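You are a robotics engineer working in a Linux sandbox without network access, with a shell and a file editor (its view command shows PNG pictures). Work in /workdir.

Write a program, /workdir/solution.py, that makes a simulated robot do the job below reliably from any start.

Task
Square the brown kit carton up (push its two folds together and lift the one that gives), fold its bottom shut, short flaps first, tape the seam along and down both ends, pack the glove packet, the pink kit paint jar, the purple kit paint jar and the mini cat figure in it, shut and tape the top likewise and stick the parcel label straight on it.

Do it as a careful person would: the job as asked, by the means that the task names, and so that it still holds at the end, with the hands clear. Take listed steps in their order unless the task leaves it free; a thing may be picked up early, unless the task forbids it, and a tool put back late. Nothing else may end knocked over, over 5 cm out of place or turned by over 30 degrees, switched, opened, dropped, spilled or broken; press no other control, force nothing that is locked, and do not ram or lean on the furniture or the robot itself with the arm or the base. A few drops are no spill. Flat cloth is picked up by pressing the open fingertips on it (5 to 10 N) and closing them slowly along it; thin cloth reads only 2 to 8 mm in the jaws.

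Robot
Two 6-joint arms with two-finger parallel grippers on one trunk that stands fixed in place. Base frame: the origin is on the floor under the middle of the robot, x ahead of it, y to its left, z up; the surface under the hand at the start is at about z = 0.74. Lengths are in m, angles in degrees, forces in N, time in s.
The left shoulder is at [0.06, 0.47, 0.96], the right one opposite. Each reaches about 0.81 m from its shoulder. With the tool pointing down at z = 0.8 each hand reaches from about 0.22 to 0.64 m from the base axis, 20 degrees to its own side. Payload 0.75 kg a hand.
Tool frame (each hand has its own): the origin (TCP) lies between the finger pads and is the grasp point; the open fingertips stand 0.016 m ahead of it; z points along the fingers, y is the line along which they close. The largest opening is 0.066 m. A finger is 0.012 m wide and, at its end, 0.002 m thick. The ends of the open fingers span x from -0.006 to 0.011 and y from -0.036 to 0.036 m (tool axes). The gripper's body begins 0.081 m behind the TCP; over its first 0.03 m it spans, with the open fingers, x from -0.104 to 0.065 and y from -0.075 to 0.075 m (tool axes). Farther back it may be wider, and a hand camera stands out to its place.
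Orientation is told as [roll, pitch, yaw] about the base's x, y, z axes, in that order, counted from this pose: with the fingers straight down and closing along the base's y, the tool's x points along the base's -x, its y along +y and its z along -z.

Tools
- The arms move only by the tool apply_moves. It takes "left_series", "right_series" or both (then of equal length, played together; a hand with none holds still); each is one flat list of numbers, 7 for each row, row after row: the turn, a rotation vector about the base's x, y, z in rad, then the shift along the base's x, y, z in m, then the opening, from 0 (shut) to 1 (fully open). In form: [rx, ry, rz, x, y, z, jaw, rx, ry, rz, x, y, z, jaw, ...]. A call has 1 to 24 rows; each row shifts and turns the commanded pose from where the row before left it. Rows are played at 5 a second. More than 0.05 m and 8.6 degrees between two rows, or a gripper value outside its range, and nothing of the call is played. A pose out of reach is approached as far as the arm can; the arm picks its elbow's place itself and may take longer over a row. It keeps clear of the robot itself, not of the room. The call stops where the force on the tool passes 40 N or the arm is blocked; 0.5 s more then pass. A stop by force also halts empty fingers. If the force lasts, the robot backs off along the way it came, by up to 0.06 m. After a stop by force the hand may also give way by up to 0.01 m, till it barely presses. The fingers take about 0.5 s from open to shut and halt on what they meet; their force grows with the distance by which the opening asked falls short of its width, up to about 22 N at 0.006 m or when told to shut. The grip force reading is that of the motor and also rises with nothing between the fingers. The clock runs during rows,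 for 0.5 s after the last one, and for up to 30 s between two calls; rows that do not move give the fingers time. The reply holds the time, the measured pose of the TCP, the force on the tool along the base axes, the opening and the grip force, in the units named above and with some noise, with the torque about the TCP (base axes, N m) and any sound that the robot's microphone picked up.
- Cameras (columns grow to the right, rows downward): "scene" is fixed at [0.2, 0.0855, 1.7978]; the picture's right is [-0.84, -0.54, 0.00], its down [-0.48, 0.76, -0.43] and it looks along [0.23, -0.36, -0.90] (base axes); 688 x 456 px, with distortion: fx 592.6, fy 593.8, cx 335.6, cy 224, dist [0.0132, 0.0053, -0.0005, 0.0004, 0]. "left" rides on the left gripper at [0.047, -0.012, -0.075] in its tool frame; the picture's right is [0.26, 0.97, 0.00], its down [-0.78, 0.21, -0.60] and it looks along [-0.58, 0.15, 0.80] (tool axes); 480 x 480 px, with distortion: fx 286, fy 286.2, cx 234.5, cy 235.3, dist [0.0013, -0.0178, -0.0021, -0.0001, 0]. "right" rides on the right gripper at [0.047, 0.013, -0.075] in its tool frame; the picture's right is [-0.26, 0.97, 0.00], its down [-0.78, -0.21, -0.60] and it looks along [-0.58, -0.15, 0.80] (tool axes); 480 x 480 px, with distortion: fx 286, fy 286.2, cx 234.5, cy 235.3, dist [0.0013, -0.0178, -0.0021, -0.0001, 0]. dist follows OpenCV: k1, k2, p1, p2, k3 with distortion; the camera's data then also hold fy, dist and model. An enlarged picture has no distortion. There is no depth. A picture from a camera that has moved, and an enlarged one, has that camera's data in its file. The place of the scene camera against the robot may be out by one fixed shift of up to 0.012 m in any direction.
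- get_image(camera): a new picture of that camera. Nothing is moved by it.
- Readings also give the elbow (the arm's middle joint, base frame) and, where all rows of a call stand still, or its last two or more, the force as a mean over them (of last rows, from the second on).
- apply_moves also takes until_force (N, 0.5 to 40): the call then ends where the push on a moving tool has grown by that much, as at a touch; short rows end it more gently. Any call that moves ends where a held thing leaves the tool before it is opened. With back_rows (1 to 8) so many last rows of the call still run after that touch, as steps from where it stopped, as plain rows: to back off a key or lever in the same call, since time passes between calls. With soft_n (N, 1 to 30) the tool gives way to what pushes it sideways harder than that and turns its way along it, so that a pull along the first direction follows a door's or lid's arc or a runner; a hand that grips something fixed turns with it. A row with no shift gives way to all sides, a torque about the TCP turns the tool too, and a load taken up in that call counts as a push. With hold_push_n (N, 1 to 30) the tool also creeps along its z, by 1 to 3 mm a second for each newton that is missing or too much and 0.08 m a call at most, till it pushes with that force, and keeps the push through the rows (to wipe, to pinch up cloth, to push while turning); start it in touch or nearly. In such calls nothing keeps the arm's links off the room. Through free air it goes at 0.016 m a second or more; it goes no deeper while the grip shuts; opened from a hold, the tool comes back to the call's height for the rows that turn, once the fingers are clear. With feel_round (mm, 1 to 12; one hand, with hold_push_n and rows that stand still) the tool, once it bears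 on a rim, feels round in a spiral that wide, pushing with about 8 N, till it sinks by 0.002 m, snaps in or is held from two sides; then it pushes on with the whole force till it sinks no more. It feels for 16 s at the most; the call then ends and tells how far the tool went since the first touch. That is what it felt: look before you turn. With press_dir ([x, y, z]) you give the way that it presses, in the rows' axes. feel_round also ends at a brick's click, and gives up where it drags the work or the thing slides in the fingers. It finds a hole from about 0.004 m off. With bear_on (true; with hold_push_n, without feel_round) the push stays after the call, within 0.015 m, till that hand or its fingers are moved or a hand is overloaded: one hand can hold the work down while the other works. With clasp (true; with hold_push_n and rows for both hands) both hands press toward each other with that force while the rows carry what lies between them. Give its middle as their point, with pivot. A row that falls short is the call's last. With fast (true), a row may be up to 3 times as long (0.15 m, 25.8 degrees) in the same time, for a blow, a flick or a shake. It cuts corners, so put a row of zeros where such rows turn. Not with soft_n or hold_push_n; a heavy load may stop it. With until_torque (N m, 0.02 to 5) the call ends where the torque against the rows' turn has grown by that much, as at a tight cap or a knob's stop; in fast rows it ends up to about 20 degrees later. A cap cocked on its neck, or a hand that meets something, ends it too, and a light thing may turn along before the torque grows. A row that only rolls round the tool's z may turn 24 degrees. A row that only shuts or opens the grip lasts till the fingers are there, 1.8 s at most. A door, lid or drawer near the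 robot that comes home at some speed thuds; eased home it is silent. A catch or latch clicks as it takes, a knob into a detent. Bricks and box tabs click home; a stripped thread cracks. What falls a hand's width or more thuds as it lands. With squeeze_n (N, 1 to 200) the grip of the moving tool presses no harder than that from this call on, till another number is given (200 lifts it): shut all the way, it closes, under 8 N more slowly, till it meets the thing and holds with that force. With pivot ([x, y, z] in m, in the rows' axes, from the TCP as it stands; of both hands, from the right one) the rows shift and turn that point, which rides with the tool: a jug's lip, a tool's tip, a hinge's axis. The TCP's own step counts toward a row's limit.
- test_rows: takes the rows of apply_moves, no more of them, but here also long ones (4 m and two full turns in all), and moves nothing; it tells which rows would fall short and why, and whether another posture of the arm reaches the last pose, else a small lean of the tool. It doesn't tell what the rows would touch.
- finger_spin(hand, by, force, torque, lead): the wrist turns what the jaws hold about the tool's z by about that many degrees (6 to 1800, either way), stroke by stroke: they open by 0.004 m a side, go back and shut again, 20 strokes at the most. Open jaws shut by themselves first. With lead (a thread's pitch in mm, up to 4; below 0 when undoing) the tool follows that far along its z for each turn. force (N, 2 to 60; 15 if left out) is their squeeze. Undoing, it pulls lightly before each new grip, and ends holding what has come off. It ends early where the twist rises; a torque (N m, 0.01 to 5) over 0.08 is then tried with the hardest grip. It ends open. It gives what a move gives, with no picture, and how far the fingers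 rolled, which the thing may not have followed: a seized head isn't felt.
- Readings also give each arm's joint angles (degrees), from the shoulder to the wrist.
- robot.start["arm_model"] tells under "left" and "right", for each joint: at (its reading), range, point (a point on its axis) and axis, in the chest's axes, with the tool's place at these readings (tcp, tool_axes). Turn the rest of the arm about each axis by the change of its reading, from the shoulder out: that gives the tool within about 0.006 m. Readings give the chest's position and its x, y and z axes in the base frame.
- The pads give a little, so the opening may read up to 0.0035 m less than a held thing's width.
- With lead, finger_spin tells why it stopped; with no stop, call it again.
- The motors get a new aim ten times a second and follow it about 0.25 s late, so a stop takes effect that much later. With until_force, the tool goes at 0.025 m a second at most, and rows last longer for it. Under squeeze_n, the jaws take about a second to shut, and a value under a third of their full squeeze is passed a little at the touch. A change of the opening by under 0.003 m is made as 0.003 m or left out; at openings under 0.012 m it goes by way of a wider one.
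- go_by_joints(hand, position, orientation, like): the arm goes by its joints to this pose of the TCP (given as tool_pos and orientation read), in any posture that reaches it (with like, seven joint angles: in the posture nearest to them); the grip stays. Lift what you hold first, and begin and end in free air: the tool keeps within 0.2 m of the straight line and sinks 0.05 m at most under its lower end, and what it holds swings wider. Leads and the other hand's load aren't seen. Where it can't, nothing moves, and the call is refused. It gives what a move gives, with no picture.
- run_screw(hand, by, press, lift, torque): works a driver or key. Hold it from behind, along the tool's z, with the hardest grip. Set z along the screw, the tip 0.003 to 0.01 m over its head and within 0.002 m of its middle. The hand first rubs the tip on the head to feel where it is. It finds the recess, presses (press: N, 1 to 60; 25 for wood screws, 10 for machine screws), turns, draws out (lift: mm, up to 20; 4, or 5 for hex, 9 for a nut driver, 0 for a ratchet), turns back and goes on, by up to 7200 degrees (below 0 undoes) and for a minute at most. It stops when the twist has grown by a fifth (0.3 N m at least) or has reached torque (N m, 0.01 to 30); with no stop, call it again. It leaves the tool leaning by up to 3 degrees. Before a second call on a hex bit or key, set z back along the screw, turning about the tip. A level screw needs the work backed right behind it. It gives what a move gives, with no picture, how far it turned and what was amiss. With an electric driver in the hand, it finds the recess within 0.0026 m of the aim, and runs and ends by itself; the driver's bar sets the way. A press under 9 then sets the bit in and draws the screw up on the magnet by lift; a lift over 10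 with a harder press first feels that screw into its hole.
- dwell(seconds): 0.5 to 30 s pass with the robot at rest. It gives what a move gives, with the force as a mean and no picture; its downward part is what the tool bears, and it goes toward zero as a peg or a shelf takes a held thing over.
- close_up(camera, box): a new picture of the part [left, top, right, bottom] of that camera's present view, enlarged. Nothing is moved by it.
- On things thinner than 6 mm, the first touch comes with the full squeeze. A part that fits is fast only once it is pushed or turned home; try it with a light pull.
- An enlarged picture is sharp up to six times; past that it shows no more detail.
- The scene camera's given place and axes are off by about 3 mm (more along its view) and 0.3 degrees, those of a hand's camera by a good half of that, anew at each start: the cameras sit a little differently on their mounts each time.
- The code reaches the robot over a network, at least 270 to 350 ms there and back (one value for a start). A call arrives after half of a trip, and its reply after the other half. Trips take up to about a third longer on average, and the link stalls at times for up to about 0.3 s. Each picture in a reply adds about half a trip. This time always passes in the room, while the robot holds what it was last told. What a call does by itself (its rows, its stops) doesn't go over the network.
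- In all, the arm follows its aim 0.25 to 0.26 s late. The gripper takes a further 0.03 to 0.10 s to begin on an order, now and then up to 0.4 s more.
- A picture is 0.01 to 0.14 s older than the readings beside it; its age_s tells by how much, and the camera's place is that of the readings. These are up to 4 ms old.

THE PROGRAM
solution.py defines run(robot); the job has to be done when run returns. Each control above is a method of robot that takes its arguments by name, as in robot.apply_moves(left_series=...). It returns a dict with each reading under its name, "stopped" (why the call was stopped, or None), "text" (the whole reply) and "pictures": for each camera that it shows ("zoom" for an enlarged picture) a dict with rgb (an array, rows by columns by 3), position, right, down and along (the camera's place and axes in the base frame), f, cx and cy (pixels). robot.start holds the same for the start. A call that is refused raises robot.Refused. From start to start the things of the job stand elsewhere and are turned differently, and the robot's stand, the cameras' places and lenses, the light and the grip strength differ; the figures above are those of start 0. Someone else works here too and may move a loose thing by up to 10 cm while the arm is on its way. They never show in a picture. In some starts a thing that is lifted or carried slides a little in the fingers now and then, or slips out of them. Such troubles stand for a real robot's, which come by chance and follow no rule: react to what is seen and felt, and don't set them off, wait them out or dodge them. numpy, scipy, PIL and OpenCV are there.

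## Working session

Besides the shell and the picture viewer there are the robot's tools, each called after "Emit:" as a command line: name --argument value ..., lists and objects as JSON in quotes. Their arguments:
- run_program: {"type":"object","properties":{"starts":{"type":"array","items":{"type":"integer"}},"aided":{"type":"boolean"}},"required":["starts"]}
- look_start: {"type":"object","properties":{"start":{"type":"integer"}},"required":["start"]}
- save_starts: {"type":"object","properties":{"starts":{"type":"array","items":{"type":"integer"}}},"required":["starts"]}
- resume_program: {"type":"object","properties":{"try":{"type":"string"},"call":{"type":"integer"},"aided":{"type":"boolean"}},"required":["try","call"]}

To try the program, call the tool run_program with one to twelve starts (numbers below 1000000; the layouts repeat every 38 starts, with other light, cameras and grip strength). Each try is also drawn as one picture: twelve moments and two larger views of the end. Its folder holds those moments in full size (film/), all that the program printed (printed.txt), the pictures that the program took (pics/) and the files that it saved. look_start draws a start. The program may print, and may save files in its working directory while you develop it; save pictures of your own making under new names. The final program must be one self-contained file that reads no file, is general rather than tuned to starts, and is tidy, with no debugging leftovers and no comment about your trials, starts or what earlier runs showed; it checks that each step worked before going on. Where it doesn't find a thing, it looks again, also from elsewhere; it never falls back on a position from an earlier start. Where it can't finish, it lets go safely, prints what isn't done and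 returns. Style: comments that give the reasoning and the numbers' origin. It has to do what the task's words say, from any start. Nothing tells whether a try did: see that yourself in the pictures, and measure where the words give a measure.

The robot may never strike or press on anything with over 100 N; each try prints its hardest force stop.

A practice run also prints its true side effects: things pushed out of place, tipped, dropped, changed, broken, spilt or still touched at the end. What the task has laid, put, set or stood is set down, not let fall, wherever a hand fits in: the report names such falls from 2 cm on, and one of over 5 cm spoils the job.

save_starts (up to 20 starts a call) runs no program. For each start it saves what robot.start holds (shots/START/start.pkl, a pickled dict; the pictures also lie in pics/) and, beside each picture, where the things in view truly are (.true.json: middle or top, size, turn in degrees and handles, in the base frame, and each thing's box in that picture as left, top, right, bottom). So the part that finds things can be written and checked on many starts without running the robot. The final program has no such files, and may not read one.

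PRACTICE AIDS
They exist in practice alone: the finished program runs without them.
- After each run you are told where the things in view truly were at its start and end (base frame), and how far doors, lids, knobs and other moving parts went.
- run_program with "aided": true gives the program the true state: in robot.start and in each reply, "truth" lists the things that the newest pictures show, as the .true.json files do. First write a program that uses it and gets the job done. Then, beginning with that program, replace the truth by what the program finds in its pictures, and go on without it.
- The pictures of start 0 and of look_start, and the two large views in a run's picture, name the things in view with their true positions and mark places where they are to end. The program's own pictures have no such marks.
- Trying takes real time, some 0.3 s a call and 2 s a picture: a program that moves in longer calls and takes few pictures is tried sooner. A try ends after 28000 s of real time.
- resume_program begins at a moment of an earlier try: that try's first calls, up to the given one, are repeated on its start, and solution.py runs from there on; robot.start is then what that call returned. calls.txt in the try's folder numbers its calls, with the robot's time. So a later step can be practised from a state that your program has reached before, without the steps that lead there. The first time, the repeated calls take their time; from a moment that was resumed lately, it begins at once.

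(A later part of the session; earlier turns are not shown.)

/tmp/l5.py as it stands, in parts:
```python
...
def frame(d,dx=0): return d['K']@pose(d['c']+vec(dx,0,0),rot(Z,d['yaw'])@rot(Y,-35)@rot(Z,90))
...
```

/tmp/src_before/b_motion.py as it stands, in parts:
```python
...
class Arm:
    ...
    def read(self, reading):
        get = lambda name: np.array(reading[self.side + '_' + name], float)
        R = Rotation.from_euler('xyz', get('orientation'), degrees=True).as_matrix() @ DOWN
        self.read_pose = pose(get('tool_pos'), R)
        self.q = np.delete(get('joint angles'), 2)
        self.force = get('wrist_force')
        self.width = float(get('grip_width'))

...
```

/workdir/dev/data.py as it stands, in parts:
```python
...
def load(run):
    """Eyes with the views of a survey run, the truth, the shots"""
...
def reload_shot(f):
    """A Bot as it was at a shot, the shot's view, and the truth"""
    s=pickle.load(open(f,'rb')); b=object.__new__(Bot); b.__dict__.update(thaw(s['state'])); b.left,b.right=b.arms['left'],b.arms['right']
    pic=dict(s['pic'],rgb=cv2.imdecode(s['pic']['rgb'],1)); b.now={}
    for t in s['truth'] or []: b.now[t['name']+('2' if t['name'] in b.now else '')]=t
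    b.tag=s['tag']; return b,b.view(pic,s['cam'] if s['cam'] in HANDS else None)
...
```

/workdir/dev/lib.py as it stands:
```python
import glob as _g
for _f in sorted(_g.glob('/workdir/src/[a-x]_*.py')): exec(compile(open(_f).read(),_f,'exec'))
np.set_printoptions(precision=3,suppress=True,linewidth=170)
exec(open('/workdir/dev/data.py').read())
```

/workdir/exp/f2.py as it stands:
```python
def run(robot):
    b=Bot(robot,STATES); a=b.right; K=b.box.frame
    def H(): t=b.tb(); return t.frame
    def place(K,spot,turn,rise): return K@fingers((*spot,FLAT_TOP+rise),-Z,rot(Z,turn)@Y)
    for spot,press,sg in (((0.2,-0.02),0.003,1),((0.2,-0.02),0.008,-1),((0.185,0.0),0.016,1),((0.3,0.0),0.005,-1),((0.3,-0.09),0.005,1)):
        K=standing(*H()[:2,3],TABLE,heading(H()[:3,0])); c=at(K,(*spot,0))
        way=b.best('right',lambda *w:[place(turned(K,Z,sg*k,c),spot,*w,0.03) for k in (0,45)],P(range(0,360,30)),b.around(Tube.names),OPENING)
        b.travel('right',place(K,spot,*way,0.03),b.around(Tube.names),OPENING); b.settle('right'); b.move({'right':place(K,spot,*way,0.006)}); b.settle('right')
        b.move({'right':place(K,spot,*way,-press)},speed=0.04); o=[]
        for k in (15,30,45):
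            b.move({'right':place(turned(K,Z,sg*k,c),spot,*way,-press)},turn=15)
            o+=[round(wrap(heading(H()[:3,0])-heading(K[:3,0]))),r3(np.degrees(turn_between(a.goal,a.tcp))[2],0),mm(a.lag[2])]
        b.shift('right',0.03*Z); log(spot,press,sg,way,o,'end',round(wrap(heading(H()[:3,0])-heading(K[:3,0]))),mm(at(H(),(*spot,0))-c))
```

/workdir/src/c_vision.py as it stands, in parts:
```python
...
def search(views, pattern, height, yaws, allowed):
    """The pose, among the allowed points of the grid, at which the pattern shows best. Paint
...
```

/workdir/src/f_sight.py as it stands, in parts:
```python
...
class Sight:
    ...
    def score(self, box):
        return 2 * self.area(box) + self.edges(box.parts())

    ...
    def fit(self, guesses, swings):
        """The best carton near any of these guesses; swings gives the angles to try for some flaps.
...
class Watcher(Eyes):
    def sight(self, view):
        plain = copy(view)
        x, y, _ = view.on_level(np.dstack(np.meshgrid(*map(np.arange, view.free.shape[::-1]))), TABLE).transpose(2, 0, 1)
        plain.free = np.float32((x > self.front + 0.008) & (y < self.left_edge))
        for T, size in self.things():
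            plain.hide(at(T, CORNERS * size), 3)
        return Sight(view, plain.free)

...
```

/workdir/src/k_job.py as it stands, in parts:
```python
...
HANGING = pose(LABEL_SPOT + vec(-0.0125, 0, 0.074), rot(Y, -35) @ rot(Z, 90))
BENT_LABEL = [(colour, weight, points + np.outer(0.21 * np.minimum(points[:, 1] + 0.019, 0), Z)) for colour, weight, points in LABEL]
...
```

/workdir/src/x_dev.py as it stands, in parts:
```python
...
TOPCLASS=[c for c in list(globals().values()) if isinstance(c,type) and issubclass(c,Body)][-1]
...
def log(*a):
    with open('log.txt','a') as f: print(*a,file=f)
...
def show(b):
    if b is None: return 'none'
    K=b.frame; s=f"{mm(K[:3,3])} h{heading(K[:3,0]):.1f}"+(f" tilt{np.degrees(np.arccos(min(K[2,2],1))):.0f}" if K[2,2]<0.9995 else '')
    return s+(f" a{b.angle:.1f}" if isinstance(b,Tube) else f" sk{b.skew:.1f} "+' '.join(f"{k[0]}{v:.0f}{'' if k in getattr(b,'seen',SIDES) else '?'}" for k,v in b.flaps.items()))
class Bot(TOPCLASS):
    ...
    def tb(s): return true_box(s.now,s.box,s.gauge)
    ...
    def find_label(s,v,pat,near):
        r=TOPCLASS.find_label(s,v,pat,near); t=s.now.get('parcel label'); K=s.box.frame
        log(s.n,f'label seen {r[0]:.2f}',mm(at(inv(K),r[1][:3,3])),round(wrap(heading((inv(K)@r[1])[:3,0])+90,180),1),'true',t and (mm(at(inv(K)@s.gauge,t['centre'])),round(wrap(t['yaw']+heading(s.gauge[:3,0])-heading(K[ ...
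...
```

```bash
cd /workdir && tail -22 runs/130_start257/log.txt | cut -c1-220; awk '$1>1290' runs/130_start257/moves.txt | cut -c1-150; ls runs/130_start257/shot_13*.pkl | tr '\n' ' '; echo; echo ======; cat runs/130_start261/log.txt | cut -c1-220;  awk '$1>296' runs/130_start261/moves.txt | cut -c1-190
```

```text
737 place_box [316,-35] h91.0 sk-2.6 n-2 f-3? l-58 r-60
816 in box [('glove', [-50, -9, -85], 90, 0), ('kit p', [7, -44, -76], -29, 0), ('kit p', [8, 47, -76], 72, 0), ('mini ', [3, 1, -63], 5, 1)]
837 place_box [361,-114] h124.4 sk-2.6 n1 f-3? l-58 r-60?
891 shut_top [362,-114] h125.3 sk-2.6 n90 f94? l-58 r-60?
949 seal [362,-119] h128.0 sk-2.6 n90 f94? l47 r57?
953 check tape ok [-5, 4, 0]
961 sight droop 4.7 true 2.7
1015 tape  F -52 snap-45,-45,-24,-3 S -99,-81,-63,-46,-28,-10,15,32,49,66,83,100 | lat,rot [4, 0] [13, 2]
1029 tape_end [360,-119] h127.6 sk-2.6 n90 f94? l90 r90?
1048 place_box none
1070 place_box none
1089 place_box [354,-110] h121.8 sk-2.6 n90 f94? l90 r90 moved[-6,5],-3
1092 check tape ok [-4, 3, 0]
1102 sight droop 6.5 true 3.5
1170 tape  F -52,-45 snap-24,-24,-10,11,31 S | lat,rot [4, 3] [13, 7]
1170 RETRY Trying again, as the tape does not stick to the seam. step>tape>tape>tape_seam
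1191 tape_end [353,-109] h121.6 sk-2.6 n90 f94? l90 r90
1204 sight droop 7.0 true 3.7
1275 tape  F -31 F snap-52,-52 snap-38,-38,-17,4 S -99,-81,-72,-54,-37,-19,7,24,41,58,75,92 | lat,rot [2, -1] [15, 7]
1291 tape_end [355,-111] h121.4 sk-2.6 n90 f94? l90 r90
1306 check labe None [-2, 9, -10]
TROUBLE take_label Trouble('the label feeder is not to be seen') take_label>check_place>check_place>find_again>find_again 
1295 take_label L[-2, 0, -5]w24.8 R[1, -5, 2]w49.9 [355, -111, 844] h121.4 sk-2.6 n90 f94? l90 r90
1297 take_label>descend L[2, 1, 3]w24.8 R[1, -5, 1]w49.9 [355, -111, 844] h121.4 sk-2.6 n90 f94? l90 r90
1301 take_label L[-2, 1, -2]w0.3 R[1, -5, 1]w49.9 [355, -111, 844] h121.4 sk-2.6 n90 f94? l90 r90
1302 take_label L[-2, -1, -2]w0.3 R[1, -5, 1]w49.9 [355, -112, 844] h121.5 sk-2.6 n90 f90 l90 r90
runs/130_start257/shot_1304.pkl runs/130_start257/shot_1306.pkl runs/130_start257/shot_1309.pkl runs/130_start257/shot_1311.pkl runs/130_start257/shot_1313.pkl runs/130_start257/shot_1315.pkl runs/130_start257/shot_1317.pkl runs/130_start257/shot_1319.pkl runs/130_start257/shot_1321.pkl runs/130_start257/shot_1322.pkl runs/130_start257/shot_1323.pkl runs/130_start257/shot_1325.pkl runs/130_start257/shot_1327.pkl runs/130_start257/shot_1329.pkl runs/130_start257/shot_1331.pkl runs/130_start257/shot_1333.pkl runs/130_start257/shot_1335.pkl runs/130_start257/shot_1337.pkl runs/130_start257/shot_1340.pkl runs/130_start257/shot_1342.pkl runs/130_start257/shot_1345.pkl runs/130_start257/shot_1347.pkl runs/130_start257/shot_1349.pkl runs/130_start257/shot_1352.pkl runs/130_start257/shot_1355.pkl runs/130_start257/shot_1357.pkl runs/130_start257/shot_1360.pkl runs/130_start257/shot_1362.pkl runs/130_start257/shot_1364.pkl runs/130_start257/shot_1366.pkl runs/130_start257/shot_1368.pkl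 runs/130_start257/shot_1370.pkl runs/130_start257/shot_1372.pkl runs/130_start257/shot_1374.pkl runs/130_start257/shot_1376.pkl runs/130_start257/shot_1378.pkl runs/130_start257/shot_1380.pkl runs/130_start257/shot_1382.pkl runs/130_start257/shot_1384.pkl runs/130_start257/shot_1386.pkl 
======
flat [374, -122, 740] h-91.0 a2.0 gauge [3, -2, 0] -0.3 edges 0.228 0.364 labe[-1, -1, 0] tape[-1, 3, 0] pink[0, -1] purp[0, -2] glov[-1, -1, 0] cat [0, -3, 0]
41 ROOM (0.035, 0)
58 AGAIN cat figure [397, 168, 778] [0, -3, 0]
58 check cat  None [0, -3, 0]
58 carry left cat  False [328, 282, 778] lean 0
199 pushed [-2, 1, 0] -2
216 square_up [398,-63] h-90.8 a2.0
232 square_up [451,-75] h-109.6 a2.0
245 square_up [532,-102] h-108.8 a2.0
270 pin 44 40 1 h2.5 miss -1.0 e-0 [4, -8, 20]
295 HAND left no room
296 square_up [547,-103] h-108.9 a90.0
317 !!  row 2 (left ) at 40 N  shut_bottom>insist>begin_bottom>fold>bend>trace
347 shut_bott [357,-140] h98.0 sk-9.6 n9 f0 l-3 r1 ERR[0,13],-0.0 n~70 f~-5 moved[21,-69],6
353 RETRY Trying again, as the left hand has no room. begin_bottom>fold_short>fold>plan_stroke>best>best
357 shut_bott [359,-129] h98.0 sk-1.4 n9 f0 l-0 r1 ERR[-1,3],0.0 n~70
363 RETRY Trying again, as the left hand has no room. begin_bottom>fold_short>fold>plan_stroke>best>best
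370 shut_bott [359,-129] h98.0 sk-1.3 n9 f0 l-0 r1 n~70
TROUBLE shut_bottom Trouble('a short bottom flap does not stay shut') shut_bottom>insist 
301 shut_bottom>insist>begin_bottom>stand_up>pinch L[-1, 3, -1]w0.0 R[-2, -1, -3]w41.4 [560, -223, 819] h71.0 tilt90 sk-0.0 n0? f-0 l0? r0
304 shut_bottom>insist>begin_bottom>stand_up>drag L[-1, 4, 0]w0.0 R[-1, -2, -8]w2.5 [333, -67, 920] h91.0 sk2.4 n0 f2 l-2 r0
305 shut_bottom>insist>begin_bottom>stand_up>lower L[-1, 4, 0]w0.0 R[-1, -1, -5]w2.5 [334, -66, 917] h91.0 sk2.4 n0 f2 l-1 r0
306 shut_bottom>insist>begin_bottom>stand_up>lower L[-1, 4, 0]w0.0 R[2, -1, -1]w2.5 [336, -66, 918] h91.1 sk2.4 n0 f2 l-0 r0
307 shut_bottom>insist>begin_bottom L[-1, 4, 0]w0.0 R[0, -2, -1]w2.5 [336, -64, 919] h90.3 sk2.4 n0 f2 l-6 r0
310 shut_bottom>insist>begin_bottom>fold>bend>trace L[0, -1, 1]w0.0 R[1, -1, -1]w2.5 [337, -67, 919] h90.4 sk0.2 n4 f2 l-6 r0
311 shut_bottom>insist>begin_bottom>fold>bend>trace L[2, 2, 2]w0.0 R[1, -1, -1]w2.5 [339, -83, 919] h90.6 sk-12.0 n10 f2 l-6 r0
312 shut_bottom>insist>begin_bottom>fold>bend>trace L[2, 3, 3]w0.0 R[2, -2, -2]w2.5 [345, -101, 919] h90.6 sk-26.0 n18 f2 l-6 r0
313 shut_bottom>insist>begin_bottom>fold>bend>trace L[9, 8, 11]w0.0 R[6, -7, -1]w2.5 [353, -115, 917] h90.2 sk-34.0 n20 f2 l-10 r0
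314 shut_bottom>insist>begin_bottom>fold>bend>trace L[2, 5, 11]w0.0 R[13, -14, -2]w2.9 [361, -127, 917] h89.0 sk-41.3 n22 f2 l-14 r0
315 shut_bottom>insist>begin_bottom>fold>bend>trace L[3, 4, 26]w0.0 R[17, -18, -3]w3.2 [366, -135, 917] h88.7 sk-44.8 n23 f2 l-16 r0
316 shut_bottom>insist>begin_bottom>fold>bend>trace L[-2, 1, 22]w0.0 R[24, -24, -3]w2.5 [380, -140, 916] h87.6 sk-45.0 n10 f1 l-6 r1
318 shut_bottom>insist>begin_bottom>fold>bend>trace L[-4, 0, -1]w0.0 R[21, -23, -2]w2.5 [381, -141, 916] h89.0 sk-45.0 n8 f1 l-4 r2
320 shut_bottom>insist>begin_bottom>fold>unbend L[0, -4, 14]w0.0 R[4, -8, 12]w2.5 [362, -119, 930] h88.9 tilt10 sk-44.4 n3 f1 l-0 r1
321 shut_bottom>insist>begin_bottom>fold>unbend>back_off L[2, -2, 11]w0.0 R[2, -6, 12]w2.5 [350, -103, 931] h90.9 tilt9 sk-29.7 n8 f1 l-2 r1
326 shut_bottom>insist>begin_bottom>fold_short>fold>bend>trace L[-1, 1, -1]w0.0 R[0, -6, 11]w2.5 [350, -109, 927] h91.9 tilt5 sk-31.2 n13 f1 l-5 r1
327 shut_bottom>insist>begin_bottom>fold_short>fold>bend>trace L[-2, 0, -1]w0.0 R[0, -6, 11]w2.5 [357, -119, 926] h92.0 tilt4 sk-39.3 n12 f1 l-6 r1
328 shut_bottom>insist>begin_bottom>fold_short>fold>bend>trace L[-4, 0, -2]w0.0 R[0, -6, 11]w2.5 [361, -123, 926] h91.7 tilt3 sk-43.4 n10 f1 l-6 r1
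329 shut_bottom>insist>begin_bottom>fold_short>fold>bend>trace L[-4, 0, 0]w0.0 R[1, -7, 11]w2.5 [363, -125, 926] h91.3 tilt3 sk-45.0 n10 f1 l-6 r1
330 shut_bottom>insist>begin_bottom>fold_short>fold>bend>trace L[-4, -1, -1]w0.0 R[2, -8, 11]w2.5 [365, -126, 925] h91.5 tilt3 sk-45.0 n10 f1 l-6 r1
331 shut_bottom>insist>begin_bottom>fold_short>fold>bend>trace L[-3, -1, 3]w0.0 R[2, -8, 11]w2.5 [365, -127, 924] h91.3 tilt4 sk-45.0 n12 f1 l-7 r1
332 shut_bottom>insist>begin_bottom>fold_short>fold>bend>trace L[-4, -3, 5]w0.0 R[3, -9, 11]w2.5 [367, -131, 922] h91.5 tilt6 sk-45.0 n15 f1 l-10 r1
333 shut_bottom>insist>begin_bottom>fold_short>fold>bend>trace L[-5, -3, 6]w0.0 R[4, -11, 10]w2.5 [368, -133, 924] h91.3 tilt6 sk-45.0 n15 f1 l-9 r1
334 shut_bottom>insist>begin_bottom>fold_short>fold>bend>trace L[-6, -9, 20]w0.0 R[5, -11, 10]w2.5 [368, -134, 923] h91.8 tilt6 sk-45.0 n16 f1 l-11 r1
335 shut_bottom>insist>begin_bottom>fold_short>fold>bend>trace L[-7, -18, 39]w0.0 R[4, -10, 10]w2.5 [366, -133, 924] h91.9 tilt7 sk-45.0 n17 f1 l-11 r1
336 shut_bottom>insist>begin_bottom>fold_short>fold>bend>trace L[-6, -21, 48]w0.0 R[2, -7, 9]w2.5 [364, -132, 925] h91.8 tilt7 sk-45.0 n18 f1 l-12 r1
337 shut_bottom>insist>begin_bottom>fold_short>fold>bend>trace L[-5, -19, 47]w0.0 R[2, -7, 9]w2.5 [363, -132, 924] h91.7 tilt7 sk-45.0 n18 f1 l-12 r1
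339 shut_bottom>insist>begin_bottom>fold_short>fold>unbend L[-4, -1, -8]w0.0 R[3, -8, 9]w2.5 [364, -132, 929] h92.4 tilt3 sk-45.0 n12 f1 l-7 r1
340 shut_bottom>insist>begin_bottom>fold_short>fold>unbend>back_off L[-4, -2, -5]w0.0 R[1, -6, 9]w2.5 [361, -128, 931] h92.5 tilt3 sk-42.7 n10 f1 l-5 r1
342 shut_bottom>insist>begin_bottom>let_go>back_off L[-4, -3, -1]w0.0 R[-2, -3, 7]w40.3 [357, -140, 917] h98.0 sk-9.6 n9 f0 l-3 r1
352 shut_bottom>insist>begin_bottom>pinch L[-3, 2, 2]w0.0 R[2, 0, 4]w40.3 [357, -140, 917] h98.0 sk-9.6 n9 f0 l-3 r1
355 shut_bottom>insist>withdraw>let_go>back_off L[-3, 2, 2]w0.0 R[1, -1, 1]w40.3 [359, -129, 917] h98.0 sk-1.4 n9 f0 l-0 r1
362 shut_bottom>insist>begin_bottom>pinch L[-3, 2, 3]w0.0 R[1, 1, 3]w40.3 [359, -129, 917] h98.0 sk-1.4 n9 f0 l-0 r1
365 shut_bottom>insist>withdraw>let_go>back_off L[-3, 3, 3]w0.0 R[0, 1, -1]w40.3 [360, -129, 917] h98.0 sk-1.3 n9 f0 l-0 r1
```

```bash
cd /workdir && sed -n 45,240p src/g_fold.py
```

```text
            return [shifted(T, 0.05 * hinge[:3, 2]), T] + [K @ inv(self.box.frame) @ T for K in self.way_through(later)]

        # The carton moves with the hand, so only the first two poses have to keep clear of it.
        reached = lambda way: self.rate(side, [path(*way)], self.things(), beside=[self.homes[OTHER[side]]])[0] > 0.004
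        groups = [filter(reached, product(leans, [tilt], (1, -1))) for tilt in (0, 12)]
        way = self.prefer(side, lambda *way: path(*way)[:2], groups, self.around([name]), 0.04, beside)
        above, T = path(*way)[:2]
        self.travel(side, above, self.around(), 0.04)
        self.settle(side)
        self.move({side: T}, speed=0.08)
        self.grip(side, 0, rest=2, squeeze_n=200)
        self.box.frame = shifted(self.box.frame, -PINCH * sin(way[1]) * hinge[:3, 1] * (1, 1, 0))  # tilted pads tilt the flap
        self.check_pinch(side)

    def check_pinch(self, side):
        if not 0.0015 < self.arms[side].width < 0.007:
            raise Trouble(f'the {side} hand does not hold the flap')

    def let_go(self, *sides):
        self.play({}, jaws=dict.fromkeys(sides, 0.04), rest=1)
        self.back_off(*sides, by=0.06, astride=True)

    def way_through(self, stations):
        return [between(A, B, k / 3) for A, B in zip([self.box.frame, *stations], stations) for k in range(1, 4)]

    def drag(self, sides, stations):
        """Slides the carton through these poses by the flaps that are pinched."""
        frames = self.way_through(stations)
        holds = {side: inv(self.box.frame) @ self.arms[side].goal for side in sides}
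        self.move({side: [K @ hold for K in frames] for side, hold in holds.items()}, speed=0.07, turn=25)
        self.box.frame = frames[-1]
        for side in sides:
            self.check_pinch(side)

    def slide(self, spots, goal, rise=0.0):
        """Slides the carton to the goal under fingertips that press on these spots of its top, which
        may stand higher by rise. Only their ends grip well, so they lean by 18 degrees at the most.
        A hand that works alone is open, as the carton would swivel under a single point."""
        frames, width = [between(self.box.frame, goal, k / 6) for k in range(7)], OPENING * (len(spots) == 1)
        middle, rise, paths = at(frames[3], np.mean(list(spots.values()), 0)), rise + 0.03, {}
        for side, spot in spots.items():
            tips = np.array([at(K, spot) for K in frames])
            outward = unit((tips[3] - SHOULDER[side]) * (1, 1, 0))
            path = lambda lean, turn, rise=0: [fingers(tip + rise * Z, outward * sin(lean) - Z * cos(lean), rot(Z, turn) @ outward) for tip in tips]
            # The hand is widest toward its -x, which is kept away from the other hand.
            ways = [way for way in product((0, 10, 18), range(0, 360, 30)) for T in path(*way)[:1]
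                    if T[:3, 0] @ (middle - tips[3]) > -1e-6 and abs(T[2, 1]) * width < 1e-6]
            beside = [shifted(T, rise * Z) for T in paths['left'][2:5]] if paths else [self.homes[OTHER[side]]]
            paths[side] = path(*self.best(side, lambda *way: path(*way, rise)[::3], ways, self.things(), width, beside))
        for side, path in paths.items():
            self.travel(side, shifted(path[0], rise * Z), self.around(), width)
        self.settle(*spots)
        self.move({side: shifted(path[0], 0.006 * Z) for side, path in paths.items()}, speed=0.08)
        self.lower(spots, 4.5, 0.03)
        paths = {side: [shifted(T, Z * (self.arms[side].goal - path[0])[2, 3]) for T in path[1:]] for side, path in paths.items()}
        self.move(paths, speed=0.05, turn=20)
        # The arms trail their aim, and the pads give by 3 mm.
        beyond = {side: 0.003 * unit((path[-1] - path[-2])[:3, 3] + 1e-9) - self.arms[side].lag * vec(1, 1, 0) for side, path in paths.items()}
        self.move({side: shifted(path[-1], beyond[side]) for side, path in paths.items()}, speed=0.05)
        self.move({side: shifted(path[-1], (0.015 + rise) * Z) for side, path in paths.items()}, speed=0.08)
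        self.box.frame = goal

    def slide_box(self, goal):
        """Slides the standing carton to the goal, but turns it only as far as the left hand can follow."""
        start, turn = self.box.frame, np.degrees(norm(turn_between(self.box.frame, goal)))
        spots, rise = (CORNER_SPOTS, 0) if min(self.box.flaps[name] for name in LONG) > 75 else (EDGE_SPOTS, 0.04)

        def leg(spot, share):
            end = pose(goal[:3, 3], between(start, goal, share)[:3, :3])
            reach = max(norm((at(between(start, end, k / 3), spot) - SHOULDER['left'])[:2]) for k in range(4))
            return share * turn - 5000 * max(reach - LEFT_REACH, 0) - 10 * reach, spot, end

        shares = np.linspace(0, min(100 / (turn + 1e-9), 1), 21)
        _, spot, end = max((leg(spot, share) for spot in spots for share in shares), key=lambda leg: leg[0])
        self.slide({'left': spot, 'right': spot * (-1, -1, 1)}, end, rise)

    def off_place(self, goal):
        """How far the carton's corners are from where they should be."""
        corners = CORNERS * (LENGTH, WIDTH, 0)
        return np.linalg.norm(at(self.box.frame, corners) - at(goal, corners), axis=1).max()

    def place_box(self, *stations, within=0.025):
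        """With an upright short flap in either hand the carton follows exactly, also when it is
        full. Once they are folded, one hand takes it by a long flap, and after that it is slid."""
        def step():
            if max(self.box.flaps[name] for name in LONG) > 30:
                return self.slide_box(stations[-1])
            hands = SHORT if max(self.box.flaps[name] for name in SHORT.values()) < 30 else {'right': 'right'}
            if 'left' not in hands and self.box.flaps['right'] < -30:  # the right hand can't get outside that
                hands = {'left': 'left'}
            way = stations if self.off_place(stations[-1]) > 0.08 else stations[-1:]
            for side, name in hands.items():
                self.pinch(side, name, way)
            self.drag(hands, way)
            self.let_go(*hands)

        self.insist(step, lambda: self.off_place(stations[-1]) < within, 'the carton cannot be brought to its place', 7)

    def plan_stroke(self, side, name, angles, radius, leans, along=0 * X, inside=False, leeway=0.0, beside=None, upright=False):
        """The poses in which shut fingers turn a flap through these angles, after one that is clear of it.

        A fingertip doesn't slide on the board, so it follows the arc of one point of the flap.
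        leans gives how far the finger leans outward at the first and at the last angle."""
        axes, out = self.box.frame[:3, :3], SIDES[name][0]

        def poses(more, aside, turn, over, some=angles[::3] + angles[-1:]):
            path = []
            for angle in some:
                share = np.clip((angle - angles[0]) / (angles[-1] - angles[0]) * 1.4 - 0.4, 0, 1)
                lean = leans[0] + more + share * (leans[1] - leans[0] - more)
                # A flap that hangs outward meets the finger's flank, 25 degrees off its axis, with its
                # edge. That has to slide up the flank, or its friction lifts the carton.
                flank = 0 if inside else max(25 - lean - angle, 0)
                edge = (FLAP - radius) * (1 - 0.25 * sin(flank))
                tip = self.box.on_flap(name, angle, FLAP - edge * cos(flank), np.cross(out, Z) @ along + leeway * np.tanh(over),
                                       -BOARD if inside else edge * sin(flank))
                down = Z + out * tan(lean) + np.cross(out, Z) * tan(aside)
                path.append(fingers(tip, -axes @ down, axes @ rot(Z, turn) @ X))
            offs = [(0, -0.02, 0.035), (0, -0.02, 0)] if inside else [(0, 0.03, 0)]
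            return [shifted(path[0], self.box.hinge(name, max(angles[0], 0))[:3, :3] @ off) for off in offs] + path

        options = product((0, 10), (0, 8, -8) if upright else (0, 15, -15, 30, -30, 40, -40), range(0, 360, 45), [0])
        boxes = self.around(LONG if name in LONG else [name])
        return poses(*self.best(side, poses, options, boxes, 0, beside, (0, 0 if upright else 4, 10, 0.3)), angles)

    def bend(self, strokes, holder=None):
        for side, stroke in strokes.items():
            self.travel(side, stroke[0], self.around(), 0)
        self.settle(*strokes)
        paths = {side: stroke[1:] + stroke[-1:] for side, stroke in strokes.items()}
        # The arm that holds an upright flap is pushed off its aim by up to 35 mm; with one that hangs, by half that.
        if not holder:
            self.trace(paths)
        elif not self.trace({**paths, holder: [self.arms[holder].tcp] * len(stroke)}, give_up=0.03 if self.box.flaps[holder] < -20 else 0.045):
            raise Trouble('the carton gives way instead of its flap')

    def unbend(self, strokes, flaps, seconds=8):
        """Holds the flaps till their creases have set, and lets them spring back against the fingers."""
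        self.call('dwell', seconds=seconds)
        for side, name in flaps.items():
            _, out, up = at(inv(self.box.hinge(name, 0)) @ self.arms[side].tcp, (0.003, 0, 0.016))
            angle = wrap(heading([up, -out]) + np.degrees(BOARD / np.hypot(out, up)) - 30) + 30
            self.box.flaps[name] = np.sign(angle) * (abs(angle) - 17) / 1.445  # measured on these creases
        self.move({side: stroke[:-1][-5:][::-2] for side, stroke in strokes.items()}, speed=0.08)
        self.back_off(*strokes, by=0.02)

    def fold(self, side, name, *how, **more):
        strokes = {side: self.plan_stroke(side, name, *how, **more)}
        self.bend(strokes)
        self.unbend(strokes, {side: name})

    def fold_short(self, side, name, last, along=0 * X):
        # The finger leans outward to clear the upright flap's edge, and ends upright inside.
        first = min(self.box.flaps[name] - 5, 60)
        angles = [angle for angle in (0, 15, 30, 42, 54, 64, 72, 80, 88, 100, 115, 130, 142, last) if angle > first - 8]
        self.fold(side, name, angles, 0.046, (15, -8), along, leeway=0.03 - 0.6 * norm(along))

    def fold_long(self):
        """The carton is too light to stay put. So the left hand holds its flap while the right one
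        folds its own, and that fingertip, upright, then keeps the carton down for the left hand."""
        strokes = {}
        for side, radius, lean, along in (('left', 0.055, 32, 0.03), ('right', 0.052, 10, 0.003)):
            first = self.box.flaps[side] - 2
            angles = list(np.linspace(first, 90, max(int((90 - first) / 14), 2) + 2))
            strokes[side] = self.plan_stroke(side, side, angles, radius, (25 - min(first, 0) / 3, lean), along * X,
                                             beside=strokes.get('left', [self.homes['right']])[-3:], upright=side == 'right')
        holder = 'left' if max(self.box.flaps[name] for name in LONG) < 30 else None
        if holder:
            self.pinch('left', 'left', beside=strokes['right'])
            # A flap that hangs outward is pushed upward at first, which tips the carton unless
            # the crease of the other one bears against that.
            angle = self.box.flaps['left']
            brace = [self.box.hinge('left', angle + more) @ inv(self.box.hinge('left', angle)) @ self.left.goal for more in (0, 10, 20, 30)]
            if angle < -35 and self.rate('left', [brace], self.things(), beside=strokes['right'])[0] > 0.003:
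                self.move({'left': brace}, speed=0.05, turn=20)
        self.bend({'right': strokes['right']}, holder)
        self.lower(['right'], 5, 0.012)
        self.box.flaps['right'] = 90
        if holder:
            self.let_go('left')
        self.bend({'left': strokes['left']})
        # The fingers go back no farther than the flaps follow, lest they hook the edges.
        for side, seconds in (('left', 8), ('right', 0.5)):
            self.unbend({side: strokes[side][-4:]}, {side: side}, seconds)

    def splay(self):
        """The hand is wider than the carton, so the long flaps have to hang outward. Both hands
        pull against each other."""
        strokes = {}
        for side in HANDS:
            strokes[side] = self.plan_stroke(side, side, [0, -20, -40, -60, -80, -98], 0.06, (15, 20), inside=True, beside=strokes.get('left'))
        self.bend(strokes)
        self.unbend(strokes, LONG)
```

```bash
cd /workdir && cat > /tmp/s1.py <<'EOF'
import glob,re
for d in sorted(glob.glob('runs/1[12][0-9]_start*')+glob.glob('runs/130_start*')):
    try: L=open(d+'/moves.txt').read().split('\n')
    except: continue
    A=[l for l in L if 'begin_bottom>fold>bend>trace' in l]
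    if not A: continue
    g=lambda l,p:(re.findall(p,l) or ['?'])[0]
    P=[l for l in L if re.search('begin_bottom L',l)]
    print(d[5:],g(P[0],r'\] h(\S+)') if P else '',g(P[0],r'sk(\S+)') if P else '','|',' '.join(f"{g(l,r'sk(-?[0-9]+)')}/{g(l,r' n(-?[0-9]+)')}" for l in A[:9]))
EOF
python3 /tmp/s1.py | tail -62; sed -n '/def work_place/,/^$/p;/def stand_up/,/^$/p' src/j_open.py src/h_pack.py
```

```text
117_start6 91.4 8.9 | 6/2 -7/8 -14/17 -20/27 -18/37 -15/46 -2/100 -1/105 -0/113
117_start7 91.6 2.4 | 2/2 -7/11 -10/26 -9/41 -5/60 -4/75 -2/90 -2/99 -1/104
117_start8 91.9 2.5 | 2/2 -7/10 -13/21 -8/41 -3/60 -3/74 -2/90 -2/100 -2/100
118_start11 91.8 7.2 | 3/4 -6/10 -11/25 -11/39 -6/61 -3/77 -2/93 -2/103 -2/104
118_start12 92.3 5.9 | 5/2 -4/9 -10/22 -7/41 -4/60 -3/76 -2/93 -2/103 -2/104
118_start13 90.8 6.1 | 4/4 -9/11 -14/24 -14/37 -10/51 -3/79 -2/94 -2/101 -2/106
118_start14 90.4 2.2 | 1/4 -9/10 -15/21 -16/33 -14/44 -2/84 -2/94 -2/103 -2/104
118_start15 91.8 2.4 | 2/1 -7/9 -11/22 -11/38 -8/54 -4/73 -2/90 -2/99 -1/104
118_start18 91.4 8.9 | 1/5 -10/13 -11/29 -9/44 -6/60 -3/77 -1/92 -1/97 1/107
118_start20 91.4 2.5 | 1/4 -8/10 -17/22 -20/29 -17/40 -14/49 -2/105 -2/105 -2/105
118_start21 91.0 3.1 | 2/4 -8/11 -13/24 -11/42 -6/61 -3/76 -2/92 -2/101 -2/106
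118_start24 91.2 2.7 | 2/3 -8/10 -10/23 -10/40 -8/54 -4/71 -2/91 -2/98 -2/99
118_start29 92.3 9.4 | 6/3 -6/10 -10/24 -10/40 -6/60 -3/76 -2/92 -2/104 -1/109
118_start9 91.6 3.0 | 3/2 -8/10 -13/22 -9/42 -5/61 -3/76 -2/90 -2/100 -2/102
121_start14 90.6 9.1 | 6/3 -7/9 -14/21 -14/36 -7/57 -4/72 -2/94 -1/101 -0/105
121_start15 91.9 2.5 | 2/1 -7/10 -9/23 -9/41 -6/57 -4/74 -2/90 -2/99 -1/104
121_start30 91.7 2.1 | 2/0 -6/8 -13/18 -7/38 -1/59 -1/76 -0/91 -1/101 -0/106
121_start32 91.9 2.0 | 2/3 -8/11 -13/22 -13/37 -5/59 -3/75 -2/92 -2/102 -2/105
121_start34 91.2 5.6 | 5/3 -6/9 -12/22 -12/38 -7/58 -4/74 -2/92 -2/102 -1/104
121_start35 90.9 8.8 | 4/3 -8/10 -15/21 -15/35 -7/59 -4/75 -2/93 -2/100 -1/106
121_start37 91.6 7.9 | 4/3 -7/10 -14/22 -11/40 -6/61 -3/76 -2/92 -2/102 -2/106
121_start41 92.3 2.8 | 0/4 -9/12 -12/26 -8/47 -5/63 -3/76 -2/92 -2/104 -2/105
121_start55 91.4 2.4 | 2/0 -7/8 -14/18 -21/25 -20/34 -17/43 -10/45
121_start6 91.9 9.1 | 3/3 -7/9 -13/18 -16/32 -14/42 1/84 -1/96 -1/103 -1/110
121_start66 90.7 7.9 | 0/4 -10/11 -14/26 -19/30 -17/40 -14/49 -1/106 -0/107 -0/108
122_start114 91.7 2.8 | 2/3 -8/12 -11/26 -10/41 -5/61 -4/73 -2/91 -1/99 -1/105
122_start116 91.3 8.0 | 7/2 -6/8 -14/18 -15/32 -13/42 -0/79 -2/91 -2/99 -2/109
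122_start119 91.5 8.8 | 4/4 -8/10 -13/22 -11/40 -6/60 -3/75 -2/93 -2/102 -1/104
122_start123 91.6 2.6 | 2/2 -7/11 -10/24 -7/42 -5/59 -3/74 -2/89 -2/99 -1/106
122_start127 91.3 2.8 | 2/4 -8/11 -12/23 -12/37 -5/60 -4/72 -2/89 -0/100 -0/101
122_start136 91.6 2.3 | 2/-0 -6/8 -10/20 -10/38 -6/58 -3/74 -2/94 -2/102 -2/104
122_start14 90.2 2.8 | 0/4 -9/11 -16/22 -17/32 -14/43 -2/85 -2/94 -2/105 -2/107
122_start142 91.3 7.5 | 7/0 -5/6 -12/16 -15/30 -14/41 0/79 0/90 -0/103 -0/107
122_start147 92.3 3.2 | 3/1 -6/9 -14/21 -16/32 -14/42 0/86 -0/93 -1/103 -2/105
122_start150 90.7 7.4 | 3/3 -9/10 -15/21 -14/36 -11/48 -2/82 -2/93 -2/103 -2/106
122_start30 92.1 7.3 | 7/2 -6/7 -12/17 -13/34 -6/56 -4/74 -2/91 -2/101 -1/103
128_start234 92.8 2.4 | 2/-0 -5/9 -8/24 -8/42 -6/60 -3/75 -2/93 -2/101 -2/106
128_start237 92.1 2.5 | 2/3 -7/11 -12/24 -12/39 -7/56 -3/75 -2/91 -2/100 -1/105
128_start244 91.8 7.4 | 5/3 -7/9 -15/20 -18/29 -16/39 -2/84 -2/95 -2/103 -2/106
128_start246 91.1 1.9 | 1/4 -10/11 -11/26 -10/40 -6/59 -3/77 -2/91 -1/100 -1/106
128_start247 91.6 2.2 | 2/2 -7/11 -13/24 -12/38 -7/59 -3/77 -2/93 -1/103 -1/106
128_start251 91.5 2.4 | 2/0 -6/8 -14/19 -15/33 -13/42 -0/81 -1/92 -2/100 -2/101
129_start234 91.8 2.2 | 2/1 -6/9 -11/20 -11/39 -5/60 -3/75 -2/93 -2/103 -1/108
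129_start237 91.5 2.8 | -1/4 -11/13 -18/23 -20/30 -17/42 -14/49 -2/103 -2/103 -2/106
129_start246 91.3 2.1 | 2/2 -7/12 -11/26 -10/41 -6/59 -3/76 -2/92 -2/98 -1/105
129_start253 91.1 6.7 | 6/3 -8/10 -13/22 -13/36 -6/55 -3/77 -2/92 -2/102 -2/103
129_start254 91.7 7.9 | 5/3 -7/10 -15/20 -15/33 -12/44 0/84 -0/95 -1/104 0/107
129_start256 91.2 6.5 | 6/2 -7/9 -13/20 -13/36 -11/47 -3/81 -2/94 -2/104 -2/108
129_start258 92.7 2.1 | 2/-0 -5/8 -14/19 -16/32 -14/41 0/81 -1/92 -2/103 -2/110
129_start259 91.1 9.6 | 2/5 -10/12 -12/27 -11/39 -6/60 -3/76 -2/92 -2/98 -2/103
129_start260 91.7 2.2 | 2/2 -3/13 -9/26 -8/42 -6/60 -3/75 -2/91 -2/99 -2/102
130_start220 91.9 2.1 | 2/0 -6/8 -14/20 -17/30 -15/40 0/80 0/93 -1/102 -1/105
130_start255 91.6 2.5 | 2/1 -6/8 -12/19 -5/42 -2/60 -1/77 -1/92 -1/102 -1/107
130_start257 92.3 2.9 | 2/0 -6/6 -10/15 -12/34 -6/53 -4/72 -2/91 -2/100 -1/103
130_start261 90.3 2.4 | 0/4 -12/10 -26/18 -34/20 -41/22 -44/23 -45/10 -45/8
130_start262 91.7 1.5 | 1/1 -7/8 -14/19 -15/33 -13/44 -2/82 -2/94 -2/102 -2/105
130_start263 91.1 8.2 | 3/4 -10/11 -21/22 -27/23 -25/30 -17/34
130_start264 92.7 7.7 | 7/1 -5/7 -11/16 -14/32 -12/42 -0/81 -1/94 -2/104 -1/111
130_start265 91.7 10.0 | 8/2 -6/8 -12/21 -12/36 -6/57 -4/72 -2/92 -1/100 -1/107
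130_start266 92.0 2.8 | 2/2 -7/12 -10/25 -9/43 -5/61 -3/74 -2/91 -2/100 -2/102
130_start267 91.3 2.7 | 2/1 -7/9 -14/19 -14/35 -11/47 -2/81 -2/91 -2/101 -2/104
130_start268 91.7 1.5 | 1/2 -7/10 -13/21 -13/35 -6/59 -4/74 -2/94 -2/101 -2/106
    def work_place(self, z):
        """The room round the carton and its place: where it is stood on its top flaps, or else where
        it is packed. The left hand reaches in only if that is within 2 cm of the place planned."""
        x, y, yaw = (max(0.335, self.front + 0.065), -0.07, 92) if z == UPSIDE_DOWN else (max(0.315, self.front + 0.055), -0.035, 90)
        foot = border(-LENGTH / 2, LENGTH / 2, -WIDTH / 2, WIDTH / 2, TABLE + 0.03 - z, BOARD, 0.008)
        places = [standing(x - nearer, y - aside, z, yaw) for aside in (0, 0.01, 0.02) for nearer in (0, 0.012)]
        return max(((min(gap(at(K, foot), self.things()), 0.015), K) for K in places), key=lambda place: place[0])

    def stand_up(self, goal):
        """Takes the upper bottom flap and stands the carton on its top flaps. The hand holds on."""
        tube, self.box = self.box, self.box.as_box()
        centre = pose(-HEIGHT / 2 * Z)
        raised = [pose((*K[:2, 3], 0.93), K[:3, :3]) for K in (self.box.frame @ centre, goal @ centre)]
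        stations = [between(*raised, k / 4) @ inv(centre) for k in range(5)] + [shifted(goal, 0.012 * Z)]
        try:
            self.pinch('right', 'left', stations, (-24, -30))
        except Trouble:
            self.box = tube
            raise
        self.drag(['right'], stations)
        self.lower(['right'])
        self.box.frame = shifted(goal, self.right.lag * (1, 1, 0))
```

```bash
cd /workdir && cat dev/data.py | head -60; cat > /tmp/v1.py <<'EOF'
exec(open('/workdir/dev/lib.py').read())
ims=[]
for run,n in (('130_start257',1294),('130_start257',1304),('130_start261',347),('130_start261',357)):
    d=pickle.load(open(f'runs/{run}/shot_{n:04d}.pkl','rb')); ims.append(cv2.resize(cv2.imdecode(d['pic']['rgb'],1),(600,450)))
    print(d['tag'],d['pic']['position'])
cv2.imwrite('v/a.png',np.vstack([np.hstack(ims[:2]),np.hstack(ims[2:])])[...,::-1])
EOF
python3 /tmp/v1.py
```

```text
import glob,json,os,time
def shots(run): return [pickle.load(open(f,'rb')) for f in sorted(glob.glob(f'/workdir/runs/{run}/shot_*.pkl'))]
def mont(ims,cols,w,out='/workdir/v/a.png'):
    ims=[cv2.resize(np.clip(i,0,255).astype(np.uint8),(w,int(i.shape[0]*w/i.shape[1])),interpolation=cv2.INTER_AREA) for i in ims]
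    ims=[np.dstack([i]*3) if i.ndim==2 else i for i in ims]
    rows=[ims[k:k+cols] for k in range(0,len(ims),cols)]; o=[]
    for r in rows:
        R_=np.zeros((max(i.shape[0] for i in r),cols*w,3),np.uint8)
        for k,i in enumerate(r): R_[:i.shape[0],k*w:(k+1)*w]=i
        o.append(R_)
    cv2.imwrite(out,np.vstack(o)[...,::-1])
def load(run):
    """Eyes with the views of a survey run, the truth, the shots"""
    start=int(run.split('start')[1]); st=pickle.load(open(f'/workdir/shots/{start}/start.pkl','rb')) if start<38 else None
    class R: pass
    R.start=st; b=Eyes(R); S=shots(run); T={}
    for s in S:
        for t in s['truth'] or []: T[t['name']+(str(t['centre']) if 'jar' in t['name'] else '')]=t
    def view(s):
        for h in HANDS: b.arms[h].q=s['q'][h]; b.arms[h].width=s['w'][h]
        v=b.view(s['pic'],s['cam'] if s['cam'] in HANDS else None); v.tag=s['tag']; return v
    return b,view,S,T
RUNS=[os.path.basename(d) for d in sorted(glob.glob('/workdir/runs/079_*'),key=lambda d:int(d.split('start')[1]))]
def calibrated(run):
    b,view,S,T=load(run); c=pickle.load(open(f'/workdir/runs/{run}/cal.pkl','rb'))
    for h in HANDS: b.arms[h].__dict__.update(c['arms'][h])
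    b.__dict__.update(c['own']); F={}
    for k,t in T.items():
        if 'centre' in t and 'yaw' in t: F[k]=c['gauge']@pose(t['centre'],rot(Z,t['yaw']))
    return b,[view(s) for s in S],F
def rect(v,K,z,half,n=160,im=None):
    a=np.linspace(-half,half,n); x,y=np.meshgrid(a,-a); P_=at(K,np.stack([x,y,0*x+z],-1)); c,w=v.look_up(v.rgb if im is None else im,P_)
    return c*(0.4+0.6*(w[...,None] if c.ndim==3 else w)),w.mean()
def reload_shot(f):
    """A Bot as it was at a shot, the shot's view, and the truth"""
    s=pickle.load(open(f,'rb')); b=object.__new__(Bot); b.__dict__.update(thaw(s['state'])); b.left,b.right=b.arms['left'],b.arms['right']
    pic=dict(s['pic'],rgb=cv2.imdecode(s['pic']['rgb'],1)); b.now={}
    for t in s['truth'] or []: b.now[t['name']+('2' if t['name'] in b.now else '')]=t
    b.tag=s['tag']; return b,b.view(pic,s['cam'] if s['cam'] in HANDS else None)
def dots(v,P_,c=(0,255,0),im=None,r=1):
    im=np.clip(v.rgb,0,255).astype(np.uint8).copy() if im is None else im
    for p in v.pixels(P_).reshape(-1,2): cv2.circle(im,tuple(int(x) for x in np.clip(np.round(p),-9,9999)),r,c,-1)
    return im
take_label>check_place [ 0.096 -0.848  1.403]
take_label [ 0.096 -0.848  1.403]
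shut_bottom>insist [ 0.036 -0.028  1.766]
shut_bottom>insist [ 0.036 -0.028  1.766]
```

View /workdir/v/a.png

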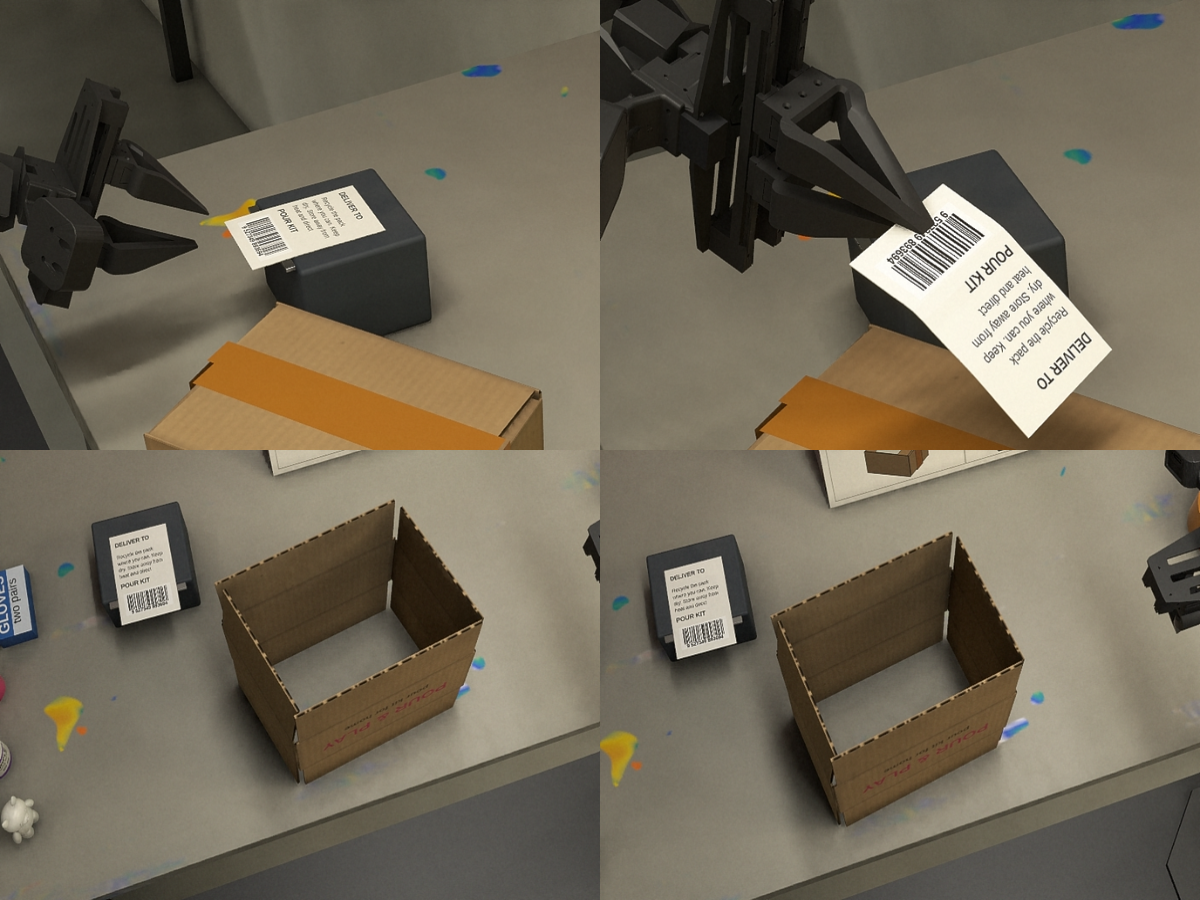

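```bash
cd /workdir && cat > /tmp/v2.py <<'EOF'
exec(open('/workdir/dev/lib.py').read())
for n in (1294,1304):
    b,v=reload_shot(f'runs/130_start257/shot_{n}.pkl'); print(n,TOPCLASS.find_label(b,v,BENT_LABEL,b.box.frame@HANGING)[0])
import subprocess
print(subprocess.getoutput("grep -h 'label seen' runs/1[23]*/log.txt | awk '$6+0>0 || 1 {print $4, $7}' | awk '{if ($2+0>40) print $1}' | sort -n | head -12 | tr '\\n' ' '"))
for n in (347,357,370):
    b,v=reload_shot(f'runs/130_start261/shot_{n:04d}.pkl'); S=b.sight(v); box=S.fit([b.box],{}); print(n,show(box),show(b.tb()))
    sc=[]
    for a in range(-10,100,10):
        o=copy(box); o.flaps=dict(box.flaps,near=a); sc.append(round(S.score(o)-S.score(box),2))
    print(sc)
EOF
python3 /tmp/v2.py; cat /tmp/f2.py
```

```text
1294 0.26158488
1304 0.83197737
0.00 0.54 0.56 0.57 0.60 0.61 0.62 0.62 0.62 0.63 0.63 0.65 
347 [358, -128, 917] h98.0 sk-0.5 n70 f-5 l1 r0 [357, -140, 917] h98.0 sk-9.6 n9 f0 l-3 r1
[np.float64(-0.22), np.float64(-0.07), np.float64(0.02), np.float64(0.09), np.float64(0.01), np.float64(-0.01), np.float64(-0.01), np.float64(-0.01), np.float64(-0.0), np.float64(0.01), np.float64(0.02)]
357 [359, -126, 917] h98.0 sk0.7 n70 f-1 l1 r1 [359, -129, 917] h98.0 sk-1.4 n9 f0 l-0 r1
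[np.float64(-0.14), np.float64(0.02), np.float64(0.31), np.float64(0.04), np.float64(0.02), np.float64(0.02), np.float64(0.0), np.float64(-0.0), np.float64(0.0), np.float64(0.01), np.float64(-0.0)]
370 [360, -129, 917] h98.0 sk-1.3 n70 f2 l1 r1 [359, -129, 917] h98.0 sk-1.3 n9 f0 l-0 r1
[np.float64(-0.03), np.float64(0.04), np.float64(0.31), np.float64(0.06), np.float64(0.03), np.float64(0.02), np.float64(0.01), np.float64(0.0), np.float64(-0.0), np.float64(0.01), np.float64(0.01)]
import sys
exec(open('/workdir/dev/lib.py').read().replace('/workdir/src/',sys.argv[1]))
out=[]
for d in sorted(glob.glob('/workdir/runs/12[28]_*')):
    if not os.path.exists(d+'/log.txt'): continue
    for l in open(d+'/log.txt'):
        m=re.match(r'(\d+) (fill|place_box|seal|shut_top) \[.* l(-?\d+) r(-?\d+)',l)
        if not m or not(int(m[3])<-30 or 30<int(m[3])<80): continue
        f=f'{d}/shot_{int(m[1]):04d}.pkl'
        if not os.path.exists(f): continue
        b,v=reload_shot(f); t=b.tb()
        if t is None: continue
        sw={'fill':dict.fromkeys(LONG,range(-60,5,4)),'seal':dict.fromkeys(LONG,range(-62,80,4))}.get(m[2],{})
        e=b.sight(v).fit([b.box],sw)
        out.append([m[2]=='seal',m[2]=='fill']+[e.flaps[n]-t.flaps[n] for n in LONG]+[b.box.flaps[n]-t.flaps[n] for n in LONG]+[norm((e.frame-t.frame)[:2,3])*1e3])
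A=np.array(out,float)
for nm,k in (('seal',A[:,0]>0),('fill',A[:,1]>0),('other',A[:,:2].sum(1)==0)):
    print(nm,k.sum(),'rms',np.sqrt((A[k,2:]**2).mean(0)),'max',np.abs(A[k,2:]).max(0))
```

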